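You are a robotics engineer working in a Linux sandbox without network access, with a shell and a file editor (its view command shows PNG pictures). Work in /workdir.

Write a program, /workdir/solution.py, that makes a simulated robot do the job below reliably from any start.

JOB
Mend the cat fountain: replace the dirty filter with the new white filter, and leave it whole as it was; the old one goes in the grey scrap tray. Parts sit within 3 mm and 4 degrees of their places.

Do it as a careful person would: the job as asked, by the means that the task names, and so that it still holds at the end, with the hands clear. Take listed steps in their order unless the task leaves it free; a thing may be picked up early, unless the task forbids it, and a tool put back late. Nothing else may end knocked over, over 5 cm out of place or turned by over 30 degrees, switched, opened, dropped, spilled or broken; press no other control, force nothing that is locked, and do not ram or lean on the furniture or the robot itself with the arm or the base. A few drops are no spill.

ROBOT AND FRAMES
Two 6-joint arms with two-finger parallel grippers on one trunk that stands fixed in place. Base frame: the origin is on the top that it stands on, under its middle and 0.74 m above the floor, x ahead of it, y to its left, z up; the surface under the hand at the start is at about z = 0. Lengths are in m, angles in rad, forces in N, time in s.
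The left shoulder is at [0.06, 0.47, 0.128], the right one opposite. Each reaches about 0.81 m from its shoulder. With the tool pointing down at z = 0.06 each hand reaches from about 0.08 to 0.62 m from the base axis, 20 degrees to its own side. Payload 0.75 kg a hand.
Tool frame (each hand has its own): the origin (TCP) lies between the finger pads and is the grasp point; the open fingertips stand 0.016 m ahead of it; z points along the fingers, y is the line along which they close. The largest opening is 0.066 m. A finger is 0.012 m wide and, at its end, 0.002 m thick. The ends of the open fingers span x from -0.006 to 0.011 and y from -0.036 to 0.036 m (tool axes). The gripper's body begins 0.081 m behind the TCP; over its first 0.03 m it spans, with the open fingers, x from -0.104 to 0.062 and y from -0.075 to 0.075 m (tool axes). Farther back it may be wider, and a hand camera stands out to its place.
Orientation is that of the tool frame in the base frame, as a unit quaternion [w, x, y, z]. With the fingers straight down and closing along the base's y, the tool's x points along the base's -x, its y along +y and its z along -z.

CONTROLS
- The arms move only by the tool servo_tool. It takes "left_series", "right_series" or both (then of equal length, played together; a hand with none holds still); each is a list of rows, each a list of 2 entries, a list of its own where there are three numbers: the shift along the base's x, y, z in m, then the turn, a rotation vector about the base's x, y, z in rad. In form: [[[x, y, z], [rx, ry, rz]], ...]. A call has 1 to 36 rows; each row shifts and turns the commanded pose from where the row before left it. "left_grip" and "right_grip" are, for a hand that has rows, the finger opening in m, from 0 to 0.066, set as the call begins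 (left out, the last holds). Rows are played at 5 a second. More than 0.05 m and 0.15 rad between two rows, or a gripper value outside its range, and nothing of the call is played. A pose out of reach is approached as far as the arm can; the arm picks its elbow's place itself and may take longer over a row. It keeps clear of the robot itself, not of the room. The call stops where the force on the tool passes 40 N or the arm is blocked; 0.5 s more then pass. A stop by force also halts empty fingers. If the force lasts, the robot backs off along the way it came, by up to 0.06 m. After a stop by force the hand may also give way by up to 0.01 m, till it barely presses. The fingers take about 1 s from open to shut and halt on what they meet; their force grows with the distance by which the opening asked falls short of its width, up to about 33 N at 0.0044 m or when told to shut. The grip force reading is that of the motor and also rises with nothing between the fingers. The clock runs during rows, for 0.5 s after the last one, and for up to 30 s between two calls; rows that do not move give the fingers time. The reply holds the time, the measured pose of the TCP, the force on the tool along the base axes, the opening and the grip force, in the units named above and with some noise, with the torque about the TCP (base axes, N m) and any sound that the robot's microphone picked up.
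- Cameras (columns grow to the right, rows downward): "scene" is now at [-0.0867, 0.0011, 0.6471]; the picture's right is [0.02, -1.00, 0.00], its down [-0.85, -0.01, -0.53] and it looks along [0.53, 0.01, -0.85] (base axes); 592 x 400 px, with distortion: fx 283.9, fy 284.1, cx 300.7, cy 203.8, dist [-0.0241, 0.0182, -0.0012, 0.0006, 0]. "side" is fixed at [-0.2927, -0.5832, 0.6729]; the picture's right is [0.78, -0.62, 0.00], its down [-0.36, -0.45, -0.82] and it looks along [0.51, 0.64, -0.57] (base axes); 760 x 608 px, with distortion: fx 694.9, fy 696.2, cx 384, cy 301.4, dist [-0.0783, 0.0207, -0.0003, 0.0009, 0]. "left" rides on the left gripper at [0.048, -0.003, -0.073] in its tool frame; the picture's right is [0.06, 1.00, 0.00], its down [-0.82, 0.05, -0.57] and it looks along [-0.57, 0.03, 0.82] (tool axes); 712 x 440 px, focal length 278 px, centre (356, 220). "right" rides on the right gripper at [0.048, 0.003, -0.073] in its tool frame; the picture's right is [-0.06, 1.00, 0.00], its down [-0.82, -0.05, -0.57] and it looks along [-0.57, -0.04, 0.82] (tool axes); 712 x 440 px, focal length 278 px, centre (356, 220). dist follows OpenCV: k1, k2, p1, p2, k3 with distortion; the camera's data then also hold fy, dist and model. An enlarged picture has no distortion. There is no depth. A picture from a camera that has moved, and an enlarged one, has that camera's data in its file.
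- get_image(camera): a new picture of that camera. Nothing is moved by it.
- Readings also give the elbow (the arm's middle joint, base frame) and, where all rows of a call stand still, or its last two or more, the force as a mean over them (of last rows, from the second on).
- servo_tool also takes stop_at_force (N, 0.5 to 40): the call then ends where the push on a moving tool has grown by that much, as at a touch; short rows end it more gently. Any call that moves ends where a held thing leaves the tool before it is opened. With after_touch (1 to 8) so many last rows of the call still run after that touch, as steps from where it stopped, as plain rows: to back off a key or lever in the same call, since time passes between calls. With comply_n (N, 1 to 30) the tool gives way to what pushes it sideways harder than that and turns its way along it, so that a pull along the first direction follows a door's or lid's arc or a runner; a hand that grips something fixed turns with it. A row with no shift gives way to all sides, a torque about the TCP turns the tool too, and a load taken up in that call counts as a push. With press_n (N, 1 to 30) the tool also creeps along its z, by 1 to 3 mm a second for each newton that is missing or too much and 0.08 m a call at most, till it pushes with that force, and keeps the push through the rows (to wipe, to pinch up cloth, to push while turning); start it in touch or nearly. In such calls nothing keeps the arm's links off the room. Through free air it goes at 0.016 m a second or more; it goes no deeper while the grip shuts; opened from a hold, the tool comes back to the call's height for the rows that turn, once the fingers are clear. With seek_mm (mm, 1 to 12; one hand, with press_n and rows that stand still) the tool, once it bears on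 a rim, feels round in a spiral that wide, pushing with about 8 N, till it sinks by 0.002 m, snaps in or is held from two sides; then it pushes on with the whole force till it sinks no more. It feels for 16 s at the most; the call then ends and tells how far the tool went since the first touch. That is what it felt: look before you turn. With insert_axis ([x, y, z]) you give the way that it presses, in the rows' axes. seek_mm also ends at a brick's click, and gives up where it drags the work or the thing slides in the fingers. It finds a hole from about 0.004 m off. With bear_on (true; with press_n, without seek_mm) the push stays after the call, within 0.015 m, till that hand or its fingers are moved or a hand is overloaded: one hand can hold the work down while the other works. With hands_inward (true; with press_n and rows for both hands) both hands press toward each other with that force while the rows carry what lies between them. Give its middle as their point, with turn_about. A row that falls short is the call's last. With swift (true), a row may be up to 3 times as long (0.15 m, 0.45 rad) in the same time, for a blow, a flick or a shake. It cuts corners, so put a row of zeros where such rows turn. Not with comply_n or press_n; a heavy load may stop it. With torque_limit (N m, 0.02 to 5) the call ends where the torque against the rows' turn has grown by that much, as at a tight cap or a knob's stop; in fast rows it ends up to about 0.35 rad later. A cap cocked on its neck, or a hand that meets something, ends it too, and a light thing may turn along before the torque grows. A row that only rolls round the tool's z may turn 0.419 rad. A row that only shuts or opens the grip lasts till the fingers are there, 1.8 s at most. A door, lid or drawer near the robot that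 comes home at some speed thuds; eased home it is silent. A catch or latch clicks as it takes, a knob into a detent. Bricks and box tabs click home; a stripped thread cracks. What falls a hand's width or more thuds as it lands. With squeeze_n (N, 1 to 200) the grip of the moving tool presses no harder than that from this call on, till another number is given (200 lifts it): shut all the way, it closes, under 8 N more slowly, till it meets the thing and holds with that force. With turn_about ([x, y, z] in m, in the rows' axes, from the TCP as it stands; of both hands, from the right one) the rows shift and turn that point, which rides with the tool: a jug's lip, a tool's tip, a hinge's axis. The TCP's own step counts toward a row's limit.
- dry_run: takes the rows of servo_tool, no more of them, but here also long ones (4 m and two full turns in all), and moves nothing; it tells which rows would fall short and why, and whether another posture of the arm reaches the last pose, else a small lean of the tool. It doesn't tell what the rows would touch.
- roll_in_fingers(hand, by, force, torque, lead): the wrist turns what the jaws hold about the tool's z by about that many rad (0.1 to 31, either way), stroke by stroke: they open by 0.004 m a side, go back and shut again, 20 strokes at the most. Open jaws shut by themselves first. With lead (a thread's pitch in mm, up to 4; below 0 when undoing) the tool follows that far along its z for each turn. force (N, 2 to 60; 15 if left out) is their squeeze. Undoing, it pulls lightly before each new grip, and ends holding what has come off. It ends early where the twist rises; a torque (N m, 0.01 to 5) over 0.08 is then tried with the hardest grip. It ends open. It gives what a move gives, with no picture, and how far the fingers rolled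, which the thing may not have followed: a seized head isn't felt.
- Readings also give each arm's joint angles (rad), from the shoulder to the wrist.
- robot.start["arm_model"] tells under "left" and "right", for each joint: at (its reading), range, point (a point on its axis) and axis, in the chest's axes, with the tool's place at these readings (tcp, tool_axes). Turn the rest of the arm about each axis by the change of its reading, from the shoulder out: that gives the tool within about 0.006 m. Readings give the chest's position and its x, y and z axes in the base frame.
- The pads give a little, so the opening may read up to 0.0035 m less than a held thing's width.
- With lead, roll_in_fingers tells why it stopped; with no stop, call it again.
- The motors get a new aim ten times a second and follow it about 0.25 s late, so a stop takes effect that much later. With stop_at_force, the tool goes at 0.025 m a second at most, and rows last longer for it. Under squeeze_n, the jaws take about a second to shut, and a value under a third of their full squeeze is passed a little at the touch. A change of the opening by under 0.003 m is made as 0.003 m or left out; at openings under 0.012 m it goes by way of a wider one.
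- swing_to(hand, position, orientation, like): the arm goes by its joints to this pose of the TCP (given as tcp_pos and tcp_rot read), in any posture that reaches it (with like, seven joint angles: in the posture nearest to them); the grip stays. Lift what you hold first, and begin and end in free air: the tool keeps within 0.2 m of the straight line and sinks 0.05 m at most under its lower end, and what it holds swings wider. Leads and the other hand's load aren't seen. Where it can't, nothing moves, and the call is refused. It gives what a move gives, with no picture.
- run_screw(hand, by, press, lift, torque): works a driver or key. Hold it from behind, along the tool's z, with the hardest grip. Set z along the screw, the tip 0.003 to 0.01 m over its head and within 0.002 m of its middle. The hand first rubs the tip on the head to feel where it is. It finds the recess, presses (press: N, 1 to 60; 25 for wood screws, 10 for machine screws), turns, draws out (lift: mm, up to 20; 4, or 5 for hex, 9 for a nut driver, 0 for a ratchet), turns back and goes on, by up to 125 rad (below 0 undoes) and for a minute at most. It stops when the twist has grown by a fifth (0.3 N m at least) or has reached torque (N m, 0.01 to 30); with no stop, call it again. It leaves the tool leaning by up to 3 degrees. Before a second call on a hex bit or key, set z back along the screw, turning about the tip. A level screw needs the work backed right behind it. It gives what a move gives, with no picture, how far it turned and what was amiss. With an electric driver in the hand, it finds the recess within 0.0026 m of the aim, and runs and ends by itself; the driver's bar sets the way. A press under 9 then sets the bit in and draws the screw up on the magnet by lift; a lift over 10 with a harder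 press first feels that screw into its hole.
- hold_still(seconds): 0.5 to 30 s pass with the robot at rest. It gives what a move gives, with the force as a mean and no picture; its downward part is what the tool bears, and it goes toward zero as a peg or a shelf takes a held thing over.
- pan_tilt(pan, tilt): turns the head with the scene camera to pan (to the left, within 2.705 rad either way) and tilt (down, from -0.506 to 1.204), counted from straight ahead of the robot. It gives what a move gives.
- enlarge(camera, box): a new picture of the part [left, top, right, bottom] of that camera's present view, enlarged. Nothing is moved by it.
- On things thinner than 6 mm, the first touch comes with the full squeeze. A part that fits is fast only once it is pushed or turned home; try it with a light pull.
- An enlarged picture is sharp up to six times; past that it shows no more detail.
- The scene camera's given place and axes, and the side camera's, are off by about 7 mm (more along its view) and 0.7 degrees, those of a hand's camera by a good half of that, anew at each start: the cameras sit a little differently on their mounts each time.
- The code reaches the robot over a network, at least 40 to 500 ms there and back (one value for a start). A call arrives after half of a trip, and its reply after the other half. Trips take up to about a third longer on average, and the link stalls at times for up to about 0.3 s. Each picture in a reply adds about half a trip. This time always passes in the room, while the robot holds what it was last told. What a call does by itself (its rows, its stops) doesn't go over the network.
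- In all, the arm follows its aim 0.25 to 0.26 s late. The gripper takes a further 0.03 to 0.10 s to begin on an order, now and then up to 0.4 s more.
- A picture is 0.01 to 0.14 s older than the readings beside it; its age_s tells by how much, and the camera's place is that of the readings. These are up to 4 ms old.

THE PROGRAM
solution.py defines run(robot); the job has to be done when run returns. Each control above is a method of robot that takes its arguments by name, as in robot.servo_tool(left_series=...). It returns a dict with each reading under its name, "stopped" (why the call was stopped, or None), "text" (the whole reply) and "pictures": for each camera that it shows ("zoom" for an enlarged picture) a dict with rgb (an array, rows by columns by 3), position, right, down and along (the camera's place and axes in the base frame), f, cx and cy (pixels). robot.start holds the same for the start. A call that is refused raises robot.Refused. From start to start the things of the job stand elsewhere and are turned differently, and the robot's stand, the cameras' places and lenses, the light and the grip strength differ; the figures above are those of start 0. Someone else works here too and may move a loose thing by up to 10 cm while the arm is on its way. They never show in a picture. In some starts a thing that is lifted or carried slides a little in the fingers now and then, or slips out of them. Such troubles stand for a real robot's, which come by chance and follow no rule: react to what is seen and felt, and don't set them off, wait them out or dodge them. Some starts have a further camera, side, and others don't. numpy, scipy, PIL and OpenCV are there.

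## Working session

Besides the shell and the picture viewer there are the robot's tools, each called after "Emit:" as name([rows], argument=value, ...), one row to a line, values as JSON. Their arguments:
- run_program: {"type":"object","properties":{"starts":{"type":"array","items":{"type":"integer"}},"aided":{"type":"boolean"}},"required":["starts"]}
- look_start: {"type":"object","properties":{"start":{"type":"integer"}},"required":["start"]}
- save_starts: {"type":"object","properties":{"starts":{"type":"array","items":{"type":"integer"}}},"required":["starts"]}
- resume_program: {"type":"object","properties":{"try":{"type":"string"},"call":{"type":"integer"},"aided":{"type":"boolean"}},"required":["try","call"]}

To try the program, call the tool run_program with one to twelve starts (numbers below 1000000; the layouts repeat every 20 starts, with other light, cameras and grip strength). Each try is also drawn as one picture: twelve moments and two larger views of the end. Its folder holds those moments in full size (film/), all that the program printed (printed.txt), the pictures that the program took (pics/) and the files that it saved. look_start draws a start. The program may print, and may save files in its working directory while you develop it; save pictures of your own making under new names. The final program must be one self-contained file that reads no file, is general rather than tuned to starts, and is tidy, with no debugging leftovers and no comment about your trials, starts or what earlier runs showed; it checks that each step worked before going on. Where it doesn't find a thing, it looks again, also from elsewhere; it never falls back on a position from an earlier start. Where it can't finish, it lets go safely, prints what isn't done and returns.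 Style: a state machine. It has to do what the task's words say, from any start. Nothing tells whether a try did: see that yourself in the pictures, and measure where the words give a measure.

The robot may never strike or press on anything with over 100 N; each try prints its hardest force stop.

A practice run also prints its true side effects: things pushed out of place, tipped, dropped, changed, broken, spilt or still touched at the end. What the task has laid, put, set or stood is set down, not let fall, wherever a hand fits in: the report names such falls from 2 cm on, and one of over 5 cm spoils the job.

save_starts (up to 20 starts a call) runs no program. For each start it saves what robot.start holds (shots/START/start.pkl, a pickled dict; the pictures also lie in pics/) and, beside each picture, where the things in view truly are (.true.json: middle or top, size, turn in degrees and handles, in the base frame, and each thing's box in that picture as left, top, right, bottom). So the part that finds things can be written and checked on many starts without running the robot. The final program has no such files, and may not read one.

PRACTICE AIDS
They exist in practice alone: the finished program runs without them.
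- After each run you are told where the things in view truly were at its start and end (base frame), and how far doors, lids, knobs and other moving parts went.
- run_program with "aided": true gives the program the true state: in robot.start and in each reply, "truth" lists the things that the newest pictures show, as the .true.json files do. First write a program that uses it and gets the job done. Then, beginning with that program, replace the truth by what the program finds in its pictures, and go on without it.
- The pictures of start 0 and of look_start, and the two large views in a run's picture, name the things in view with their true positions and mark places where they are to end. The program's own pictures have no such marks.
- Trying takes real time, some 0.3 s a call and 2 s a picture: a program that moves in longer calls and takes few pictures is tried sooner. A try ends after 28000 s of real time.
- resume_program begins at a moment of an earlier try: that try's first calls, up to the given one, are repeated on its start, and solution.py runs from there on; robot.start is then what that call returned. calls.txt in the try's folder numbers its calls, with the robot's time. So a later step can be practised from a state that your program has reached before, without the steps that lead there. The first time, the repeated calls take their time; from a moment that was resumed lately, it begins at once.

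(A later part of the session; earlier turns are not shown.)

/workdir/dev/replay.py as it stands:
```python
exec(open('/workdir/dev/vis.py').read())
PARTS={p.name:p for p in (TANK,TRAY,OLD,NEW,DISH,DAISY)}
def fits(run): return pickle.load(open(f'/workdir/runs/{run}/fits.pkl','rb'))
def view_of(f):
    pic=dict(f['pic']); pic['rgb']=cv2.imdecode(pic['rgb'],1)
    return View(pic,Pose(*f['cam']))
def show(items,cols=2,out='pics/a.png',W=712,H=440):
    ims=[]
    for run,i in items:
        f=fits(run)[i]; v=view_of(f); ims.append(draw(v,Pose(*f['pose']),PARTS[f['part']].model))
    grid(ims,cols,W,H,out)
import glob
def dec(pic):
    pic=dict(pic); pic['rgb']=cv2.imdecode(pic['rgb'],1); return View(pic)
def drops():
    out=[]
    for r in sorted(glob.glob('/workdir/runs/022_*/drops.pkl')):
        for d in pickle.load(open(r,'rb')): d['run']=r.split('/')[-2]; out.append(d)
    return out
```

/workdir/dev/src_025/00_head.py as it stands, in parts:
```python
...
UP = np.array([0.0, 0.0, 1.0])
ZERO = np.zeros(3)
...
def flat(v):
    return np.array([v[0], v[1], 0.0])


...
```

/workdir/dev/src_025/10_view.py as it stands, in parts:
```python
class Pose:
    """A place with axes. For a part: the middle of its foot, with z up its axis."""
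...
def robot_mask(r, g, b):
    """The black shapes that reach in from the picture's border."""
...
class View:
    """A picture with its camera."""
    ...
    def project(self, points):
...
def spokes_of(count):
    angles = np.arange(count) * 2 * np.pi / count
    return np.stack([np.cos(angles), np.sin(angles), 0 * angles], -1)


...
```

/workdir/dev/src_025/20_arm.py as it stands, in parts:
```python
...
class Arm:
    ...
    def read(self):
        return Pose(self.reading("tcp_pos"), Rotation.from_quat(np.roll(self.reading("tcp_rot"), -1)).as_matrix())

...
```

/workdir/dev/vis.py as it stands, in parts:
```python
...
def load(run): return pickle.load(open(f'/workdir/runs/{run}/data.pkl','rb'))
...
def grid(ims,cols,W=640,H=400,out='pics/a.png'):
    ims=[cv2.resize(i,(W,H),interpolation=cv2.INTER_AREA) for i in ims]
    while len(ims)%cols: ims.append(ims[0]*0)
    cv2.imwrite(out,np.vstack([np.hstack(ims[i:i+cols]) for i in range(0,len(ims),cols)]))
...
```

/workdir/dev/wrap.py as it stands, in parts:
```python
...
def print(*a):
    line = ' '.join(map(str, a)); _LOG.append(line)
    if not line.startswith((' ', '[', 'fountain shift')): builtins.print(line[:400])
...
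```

View /workdir/pics/a.png

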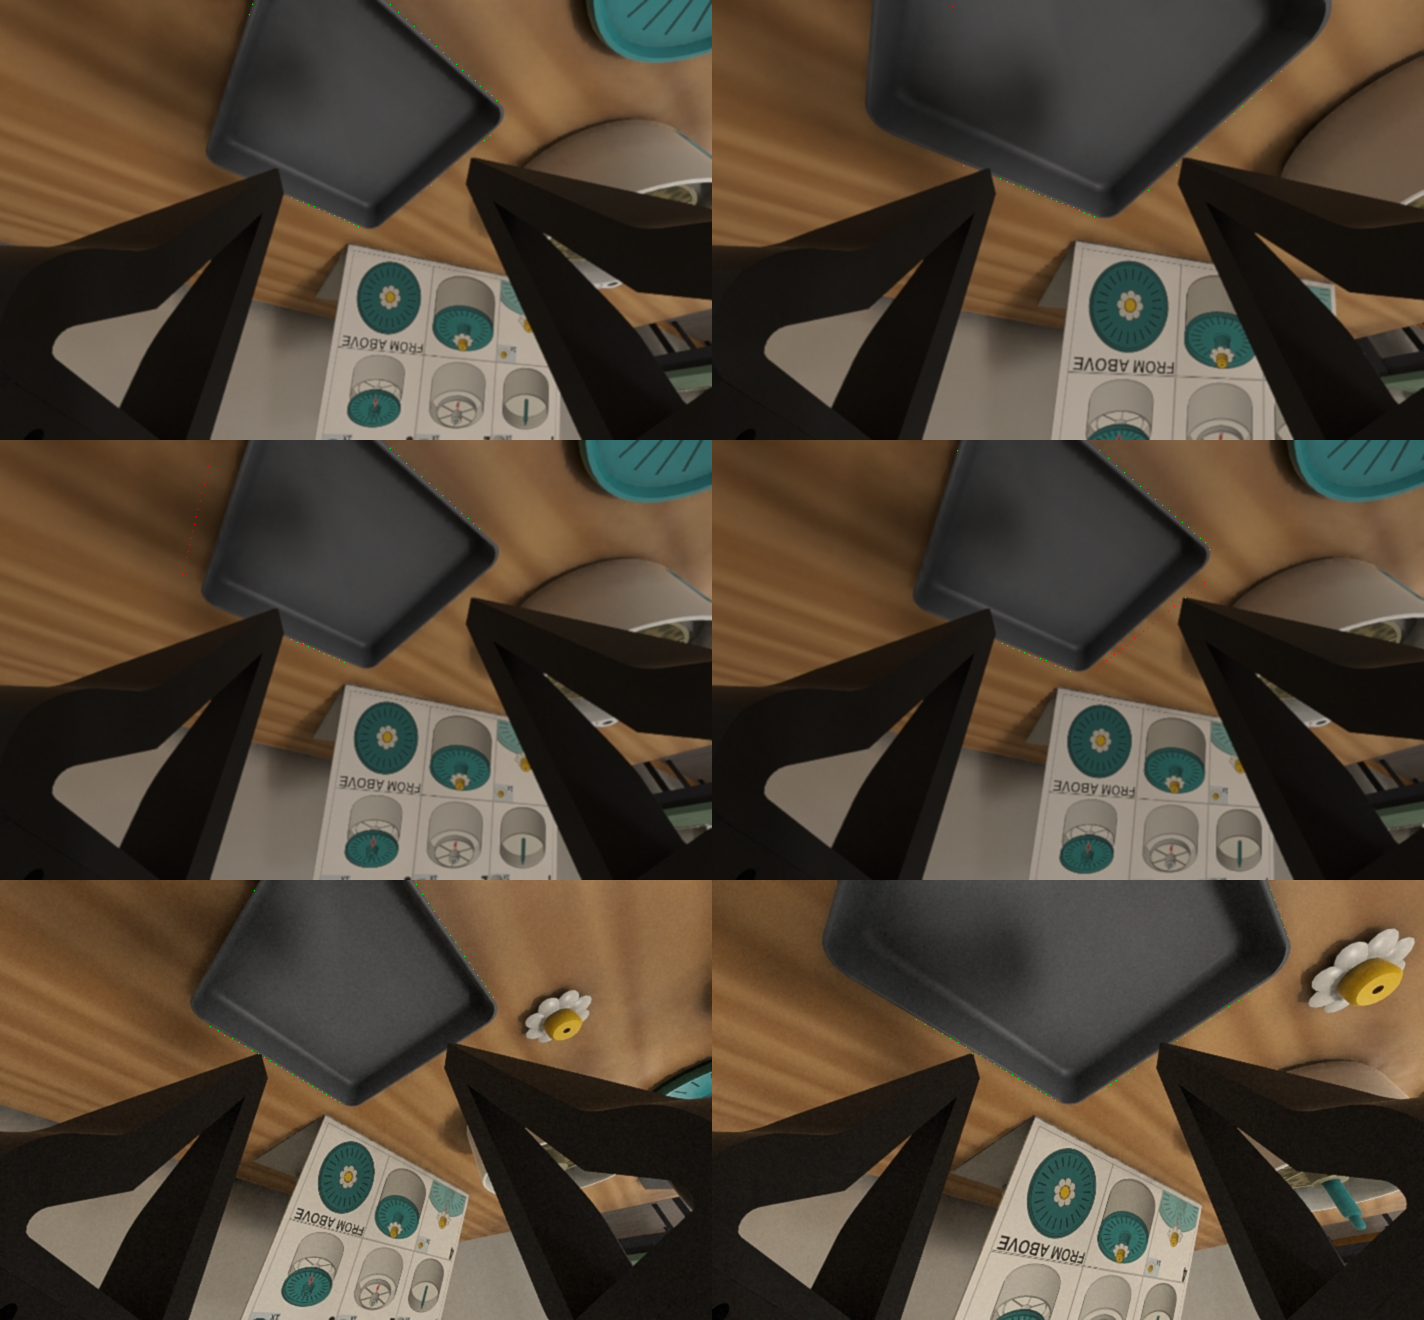

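```bash
cd /workdir && ls runs/026_start30/pics | head -8; python3 - <<'E'
exec(open('/workdir/dev/replay.py').read())
from PIL import Image
ims=[]
def ov(v):
    im=v.rgb.astype(np.uint8)[:,:,::-1].copy(); m=robot_mask(*np.moveaxis(v.rgb,-1,0)); im[m>0,0]=160; return im
for r,i in [('026_start30',26),('026_start30',27)]:
    ims.append(ov(view_of(fits(r)[i])))
for s in (30,28,20,29):
    f=sorted(glob.glob(f'runs/026_start{s}/pics/*_right.*g'))
    f=[x for x in f if '000_' not in x][0]; print(f)
    ims.append(ov(View(dict(rgb=np.array(Image.open(f).convert('RGB')),f=278,cx=356,cy=220),Pose(ZERO))))
grid(ims,2,534,330)
E
```

```text
000_left.json
000_left.png
000_right.json
000_right.png
000_scene.json
000_scene.png
000_side.json
000_side.png
runs/026_start30/pics/008_right.png
runs/026_start28/pics/007_right.png
runs/026_start20/pics/007_right.png
runs/026_start29/pics/007_right.png
```

View /workdir/pics/a.png

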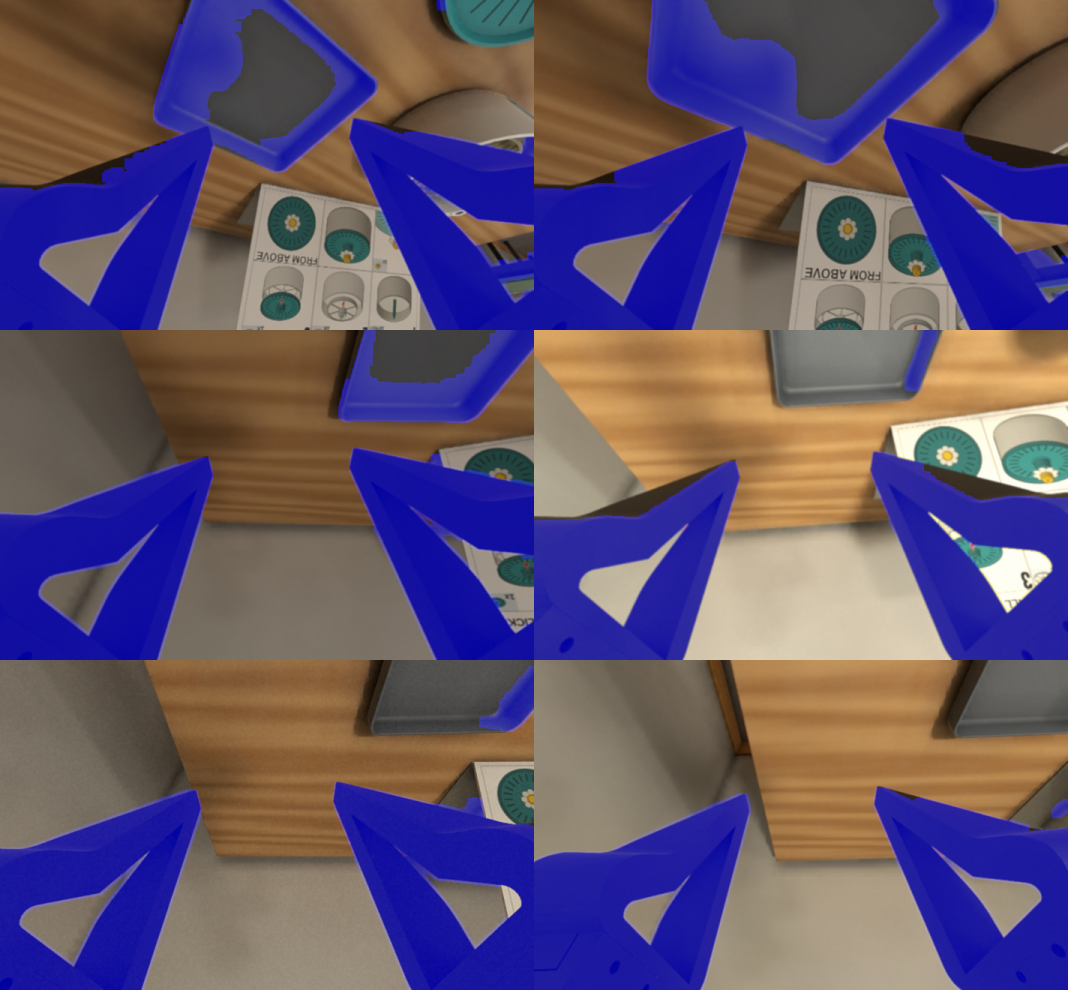

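Emit:
save_starts(starts=[100,101,102,103,104,105,106,107,108,109,110,111,112,113,114,115,116,117,118,119])

```text
shots/100: start.pkl, pics/000_scene.true.json, pics/000_right.true.json, pics/000_left.true.json, pics/000_side.true.json
shots/101: start.pkl, pics/000_scene.true.json, pics/000_right.true.json, pics/000_left.true.json, pics/000_side.true.json
shots/102: start.pkl, pics/000_scene.true.json, pics/000_right.true.json, pics/000_left.true.json, pics/000_side.true.json
shots/103: start.pkl, pics/000_scene.true.json, pics/000_right.true.json, pics/000_left.true.json, pics/000_side.true.json
shots/104: start.pkl, pics/000_scene.true.json, pics/000_right.true.json, pics/000_left.true.json, pics/000_side.true.json
shots/105: start.pkl, pics/000_scene.true.json, pics/000_right.true.json, pics/000_left.true.json, pics/000_side.true.json
shots/106: start.pkl, pics/000_scene.true.json, pics/000_right.true.json, pics/000_left.true.json, pics/000_side.true.json
shots/107: start.pkl, pics/000_scene.true.json, pics/000_right.true.json, pics/000_left.true.json, pics/000_side.true.json
shots/108: start.pkl, pics/000_scene.true.json, pics/000_right.true.json, pics/000_left.true.json, pics/000_side.true.json
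shots/109: start.pkl, pics/000_scene.true.json, pics/000_right.true.json, pics/000_left.true.json, pics/000_side.true.json
shots/110: start.pkl, pics/000_scene.true.json, pics/000_right.true.json, pics/000_left.true.json, pics/000_side.true.json
shots/111: start.pkl, pics/000_scene.true.json, pics/000_right.true.json, pics/000_left.true.json, pics/000_side.true.json
shots/112: start.pkl, pics/000_scene.true.json, pics/000_right.true.json, pics/000_left.true.json, pics/000_side.true.json
shots/113: start.pkl, pics/000_scene.true.json, pics/000_right.true.json, pics/000_left.true.json, pics/000_side.true.json
shots/114: start.pkl, pics/000_scene.true.json, pics/000_right.true.json, pics/000_left.true.json, pics/000_side.true.json
shots/115: start.pkl, pics/000_scene.true.json, pics/000_right.true.json, pics/000_left.true.json, pics/000_side.true.json
shots/116: start.pkl, pics/000_scene.true.json, pics/000_right.true.json, pics/000_left.true.json, pics/000_side.true.json
shots/117: start.pkl, pics/000_scene.true.json, pics/000_right.true.json, pics/000_left.true.json, pics/000_side.true.json
shots/118: start.pkl, pics/000_scene.true.json, pics/000_right.true.json, pics/000_left.true.json, pics/000_side.true.json
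shots/119: start.pkl, pics/000_scene.true.json, pics/000_right.true.json, pics/000_left.true.json, pics/000_side.true.json
```

Emit:
save_starts(starts=[120,121,122,123,124,125,126,127,128,129,130,131,132,133,134,135,136,137,138,139])

```text
shots/120: start.pkl, pics/000_scene.true.json, pics/000_right.true.json, pics/000_left.true.json, pics/000_side.true.json
shots/121: start.pkl, pics/000_scene.true.json, pics/000_right.true.json, pics/000_left.true.json, pics/000_side.true.json
shots/122: start.pkl, pics/000_scene.true.json, pics/000_right.true.json, pics/000_left.true.json, pics/000_side.true.json
shots/123: start.pkl, pics/000_scene.true.json, pics/000_right.true.json, pics/000_left.true.json, pics/000_side.true.json
shots/124: start.pkl, pics/000_scene.true.json, pics/000_right.true.json, pics/000_left.true.json, pics/000_side.true.json
shots/125: start.pkl, pics/000_scene.true.json, pics/000_right.true.json, pics/000_left.true.json, pics/000_side.true.json
shots/126: start.pkl, pics/000_scene.true.json, pics/000_right.true.json, pics/000_left.true.json, pics/000_side.true.json
shots/127: start.pkl, pics/000_scene.true.json, pics/000_right.true.json, pics/000_left.true.json, pics/000_side.true.json
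shots/128: start.pkl, pics/000_scene.true.json, pics/000_right.true.json, pics/000_left.true.json, pics/000_side.true.json
shots/129: start.pkl, pics/000_scene.true.json, pics/000_right.true.json, pics/000_left.true.json, pics/000_side.true.json
shots/130: start.pkl, pics/000_scene.true.json, pics/000_right.true.json, pics/000_left.true.json, pics/000_side.true.json
shots/131: start.pkl, pics/000_scene.true.json, pics/000_right.true.json, pics/000_left.true.json, pics/000_side.true.json
shots/132: start.pkl, pics/000_scene.true.json, pics/000_right.true.json, pics/000_left.true.json, pics/000_side.true.json
shots/133: start.pkl, pics/000_scene.true.json, pics/000_right.true.json, pics/000_left.true.json, pics/000_side.true.json
shots/134: start.pkl, pics/000_scene.true.json, pics/000_right.true.json, pics/000_left.true.json, pics/000_side.true.json
shots/135: start.pkl, pics/000_scene.true.json, pics/000_right.true.json, pics/000_left.true.json, pics/000_side.true.json
shots/136: start.pkl, pics/000_scene.true.json, pics/000_right.true.json, pics/000_left.true.json, pics/000_side.true.json
shots/137: start.pkl, pics/000_scene.true.json, pics/000_right.true.json, pics/000_left.true.json, pics/000_side.true.json
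shots/138: start.pkl, pics/000_scene.true.json, pics/000_right.true.json, pics/000_left.true.json, pics/000_side.true.json
shots/139: start.pkl, pics/000_scene.true.json, pics/000_right.true.json, pics/000_left.true.json, pics/000_side.true.json
```

```bash
cd /workdir && python3 - <<'E'
exec(open('/workdir/dev/vis.py').read())
rows=[];ims=[]
for s in list(range(20))+list(range(100,140)):
    S=pickle.load(open(f'shots/{s}/start.pkl','rb'))
    T={t['name']:t for t in json.load(open(f'shots/{s}/pics/000_scene.true.json'))['things'] if 'centre' in t}
    v=View(S['pictures']['scene']); top=v.rgb.max(-1); r,g,b=np.moveaxis(v.rgb,-1,0)
    wood=((r-b)/(r+b+20)>0.25)&(r>g)
    W=np.median(r[wood]); t=T.get('grey scrap tray')
    c=np.array(t['centre']) if t else np.array([.3,-.28,0])
    P=np.array([[x,y,0.004] for x in np.linspace(-.08,.08,12) for y in np.linspace(-.08,.08,12)])+flat(c)
    px=v.project(P).round().astype(int).clip(0,[591,399]); tt=top[px[:,1],px[:,0]]
    out=[s,W,np.percentile(top,75),np.median(tt)]
    for h in ('left','right'):
        v2=View(S['pictures'][h]); r,g,b=np.moveaxis(v2.rgb,-1,0); top2=v2.rgb.max(-1); m=cv2.erode(robot_mask(r,g,b),np.ones((13,13)))>0; m[:170]=0
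        wood=((r-b)/(r+b+20)>0.25)&(r>g)&(r>60)
        out+=[np.median(r[wood]),np.median(top2[m]),np.percentile(top2[m],95)]
    rows.append(out); ims.append((W,s,S['pictures']['scene']['rgb'][:,:,::-1]))
rows=np.array(rows); np.set_printoptions(precision=0)
print('s sceneWood p75 tray | L wood fing50 fing95 | R')
o=rows[np.argsort(rows[:,1])]; print(o[:8]); print(o[-5:]); print(rows.min(0),rows.max(0))
ims.sort(key=lambda x:x[0]); grid([i[2] for i in ims[:4]+ims[-2:]],2,592,400); print([i[1] for i in ims[:4]+ims[-2:]])
E
```

```text
s sceneWood p75 tray | L wood fing50 fing95 | R
[[128. 124. 127.  60. 152.  26.  46. 134.  28.  44.]
 [ 12. 133. 172. 104. 188.  38.  54. 182.  36.  56.]
 [104. 135. 139.  76. 165.  34.  49. 124.  24.  43.]
 [132. 138. 142.  67. 147.  28.  42. 144.  29.  43.]
 [126. 141. 149.  67. 129.  26.  39. 143.  31.  51.]
 [ 18. 144. 148.  68. 143.  27.  43. 184.  40.  54.]
 [115. 144. 145.  65. 163.  34.  50. 134.  27.  40.]
 [  8. 145. 153.  85. 147.  26.  43. 165.  38.  56.]]
[[122. 186. 190.  91. 189.  40.  50. 149.  29.  50.]
 [117. 186. 192.  94. 206.  43.  53. 169.  36.  48.]
 [124. 196. 197.  98. 173.  38.  50. 185.  36.  51.]
 [ 10. 197. 192.  97. 152.  34.  51. 149.  31.  50.]
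 [ 16. 203. 205.  95. 185.  40.  49. 163.  33.  54.]]
[  0. 124. 127.  60. 123.  22.  36. 120.  24.  40.] [139. 203. 205. 104. 206.  43.  54. 185.  40.  57.]
[128, 12, 104, 132, 10, 16]
```

View /workdir/pics/a.png

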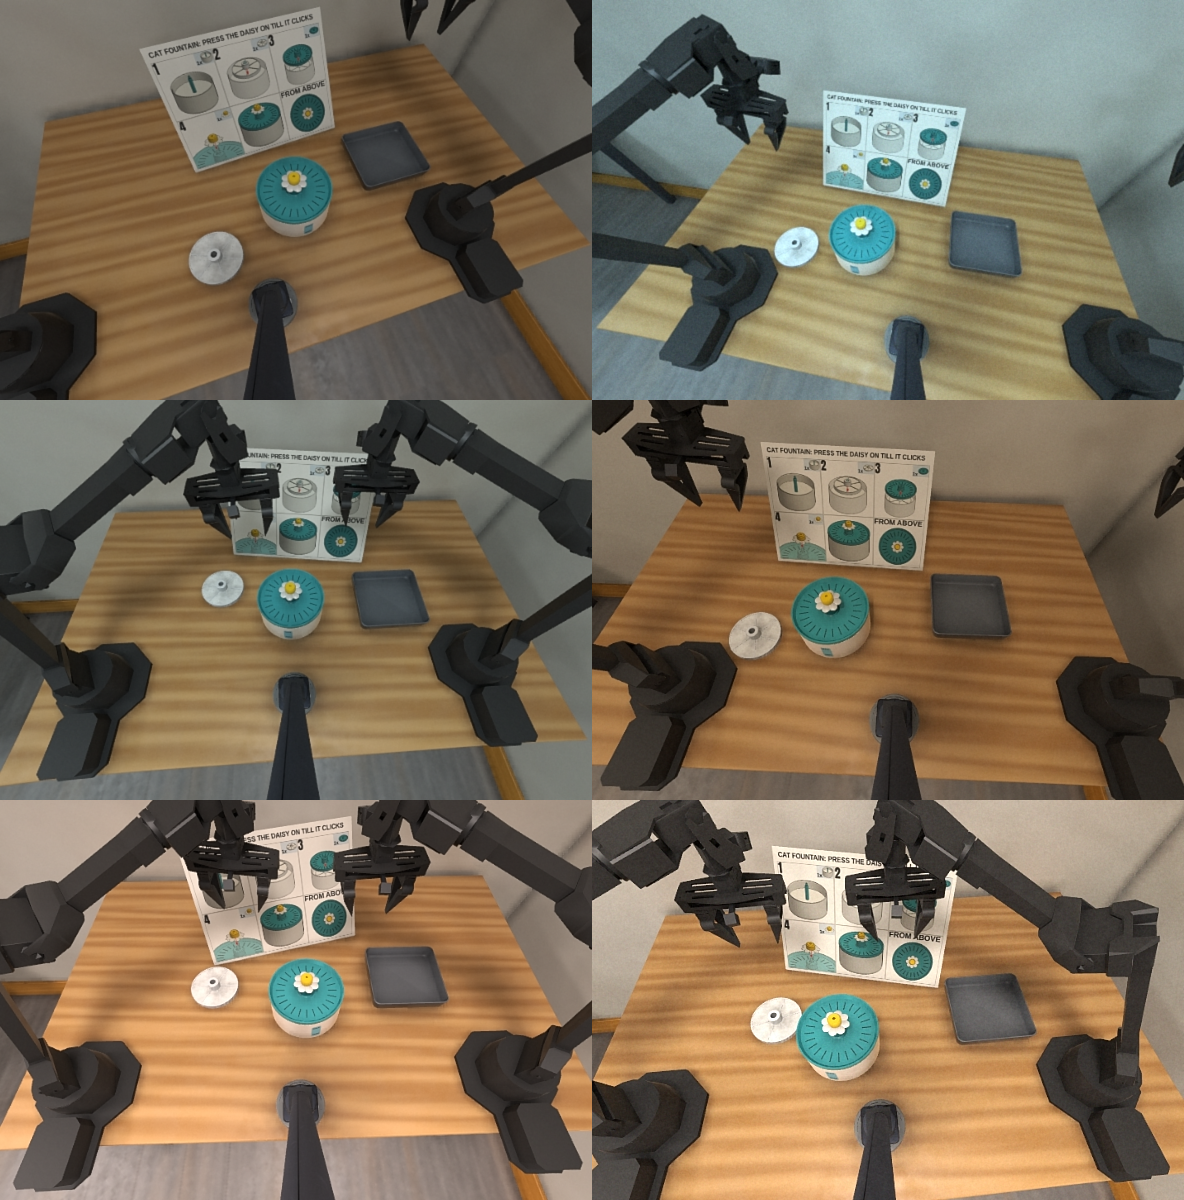

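```bash
cd /workdir && python3 - <<'E'
exec(open('/workdir/dev/vis.py').read())
np.set_printoptions(precision=2)
R=[]
def wood_of(rgb):
    r,g,b=np.moveaxis(rgb.astype(float),-1,0)
    m=(r>1.35*b+10)&(r>g)&(r>70)
    return np.median(rgb[m],0), m.mean()
H=[]
for s in list(range(20))+list(range(100,140)):
    S=pickle.load(open(f'shots/{s}/start.pkl','rb'))
    T={t['name']:t for t in json.load(open(f'shots/{s}/pics/000_scene.true.json'))['things'] if 'centre' in t}
    v=View(S['pictures']['scene']); w,frac=wood_of(v.rgb)
    def col(name,rad,z):
        if name not in T: return np.full(3,np.nan)
        px=v.project(flat(np.array(T[name]['centre']))+spokes_of(24)*rad+UP*z).round().astype(int).clip(0,[591,399]); return np.median(v.rgb[px[:,1],px[:,0]],0)
    R.append([w,col('white filter',0.035,0.012),col('teal dish',0.055,0.092),col('grey scrap tray',0.04,0.004)])
    H.append([s,frac]+[x for h in ('left','right') for x in (*wood_of(S['pictures'][h]['rgb'])[0],wood_of(S['pictures'][h]['rgb'])[1])])
R=np.array(R); H=np.array(H); W=np.median(R[:,0],0); print('wood',W)
print('hand',H.min(0),np.median(H,0),H.max(0),sep='\n')
for name,g in (('raw',np.ones((len(R),3))),('sum',(W.sum()/R[:,0].sum(1))[:,None]*np.ones(3)),('chan',W/R[:,0])):
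    N=R*g[:,None]; print(name)
    for i,n in enumerate(['wood','white','teal','tray']):
        x=N[:,i]; print('  ',n,np.nanmin(x,0),np.nanmax(x,0),'b/r',np.nanmin(x[:,2]/x[:,0]).round(2),np.nanmax(x[:,2]/x[:,0]).round(2),'pale',np.nanmin(x[:,2]/(x[:,1]+40)).round(2),np.nanmax(x[:,2]/(x[:,1]+40)).round(2))
E
```

```text
wood [159.29 117.64  72.24]
hand
[  0.     0.26 123.    91.    54.     0.26 123.    87.    52.     0.22]
[109.5    0.38 153.   113.    70.5    0.34 151.5  110.5   69.     0.29]
[139.     0.48 205.   152.    99.     0.4  184.   134.    85.     0.41]
raw
   wood [123.93  92.84  54.22] [203.09 148.94  93.48] b/r 0.39 0.63 pale 0.4 0.53
   white [155.75 156.41 150.99] [252.59 239.64 245.64] b/r 0.81 1.26 pale 0.72 0.9
   teal [ 44.21 110.31 107.04] [ 80.49 173.21 177.72] b/r 1.9 3.17 pale 0.68 0.88
   tray [61.23 63.8  62.85] [103.73 102.84 113.94] b/r 0.86 1.39 pale 0.59 0.8
sum
   wood [137.62 114.33  65.89] [168.34 125.18  86.37] b/r 0.39 0.63 pale 0.42 0.52
   white [180.65 185.03 172.26] [226.2  215.95 226.97] b/r 0.81 1.26 pale 0.74 0.89
   teal [ 49.26 124.21 117.8 ] [ 68.18 153.45 164.21] b/r 1.9 3.17 pale 0.69 0.87
   tray [70.18 69.17 64.81] [ 88.82  95.02 105.28] b/r 0.86 1.39 pale 0.59 0.78
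chan
   wood [159.29 117.64  72.24] [159.29 117.64  72.24] b/r 0.45 0.45 pale 0.46 0.46
   white [188.49 181.79 171.01] [216.19 213.44 203.35] b/r 0.89 0.95 pale 0.77 0.8
   teal [ 51.77 125.51 122.36] [ 66.26 149.95 146.42] b/r 2.08 2.45 pale 0.74 0.77
   tray [68.34 69.69 68.  ] [87.38 89.3  88.06] b/r 0.96 1.03 pale 0.62 0.68
```

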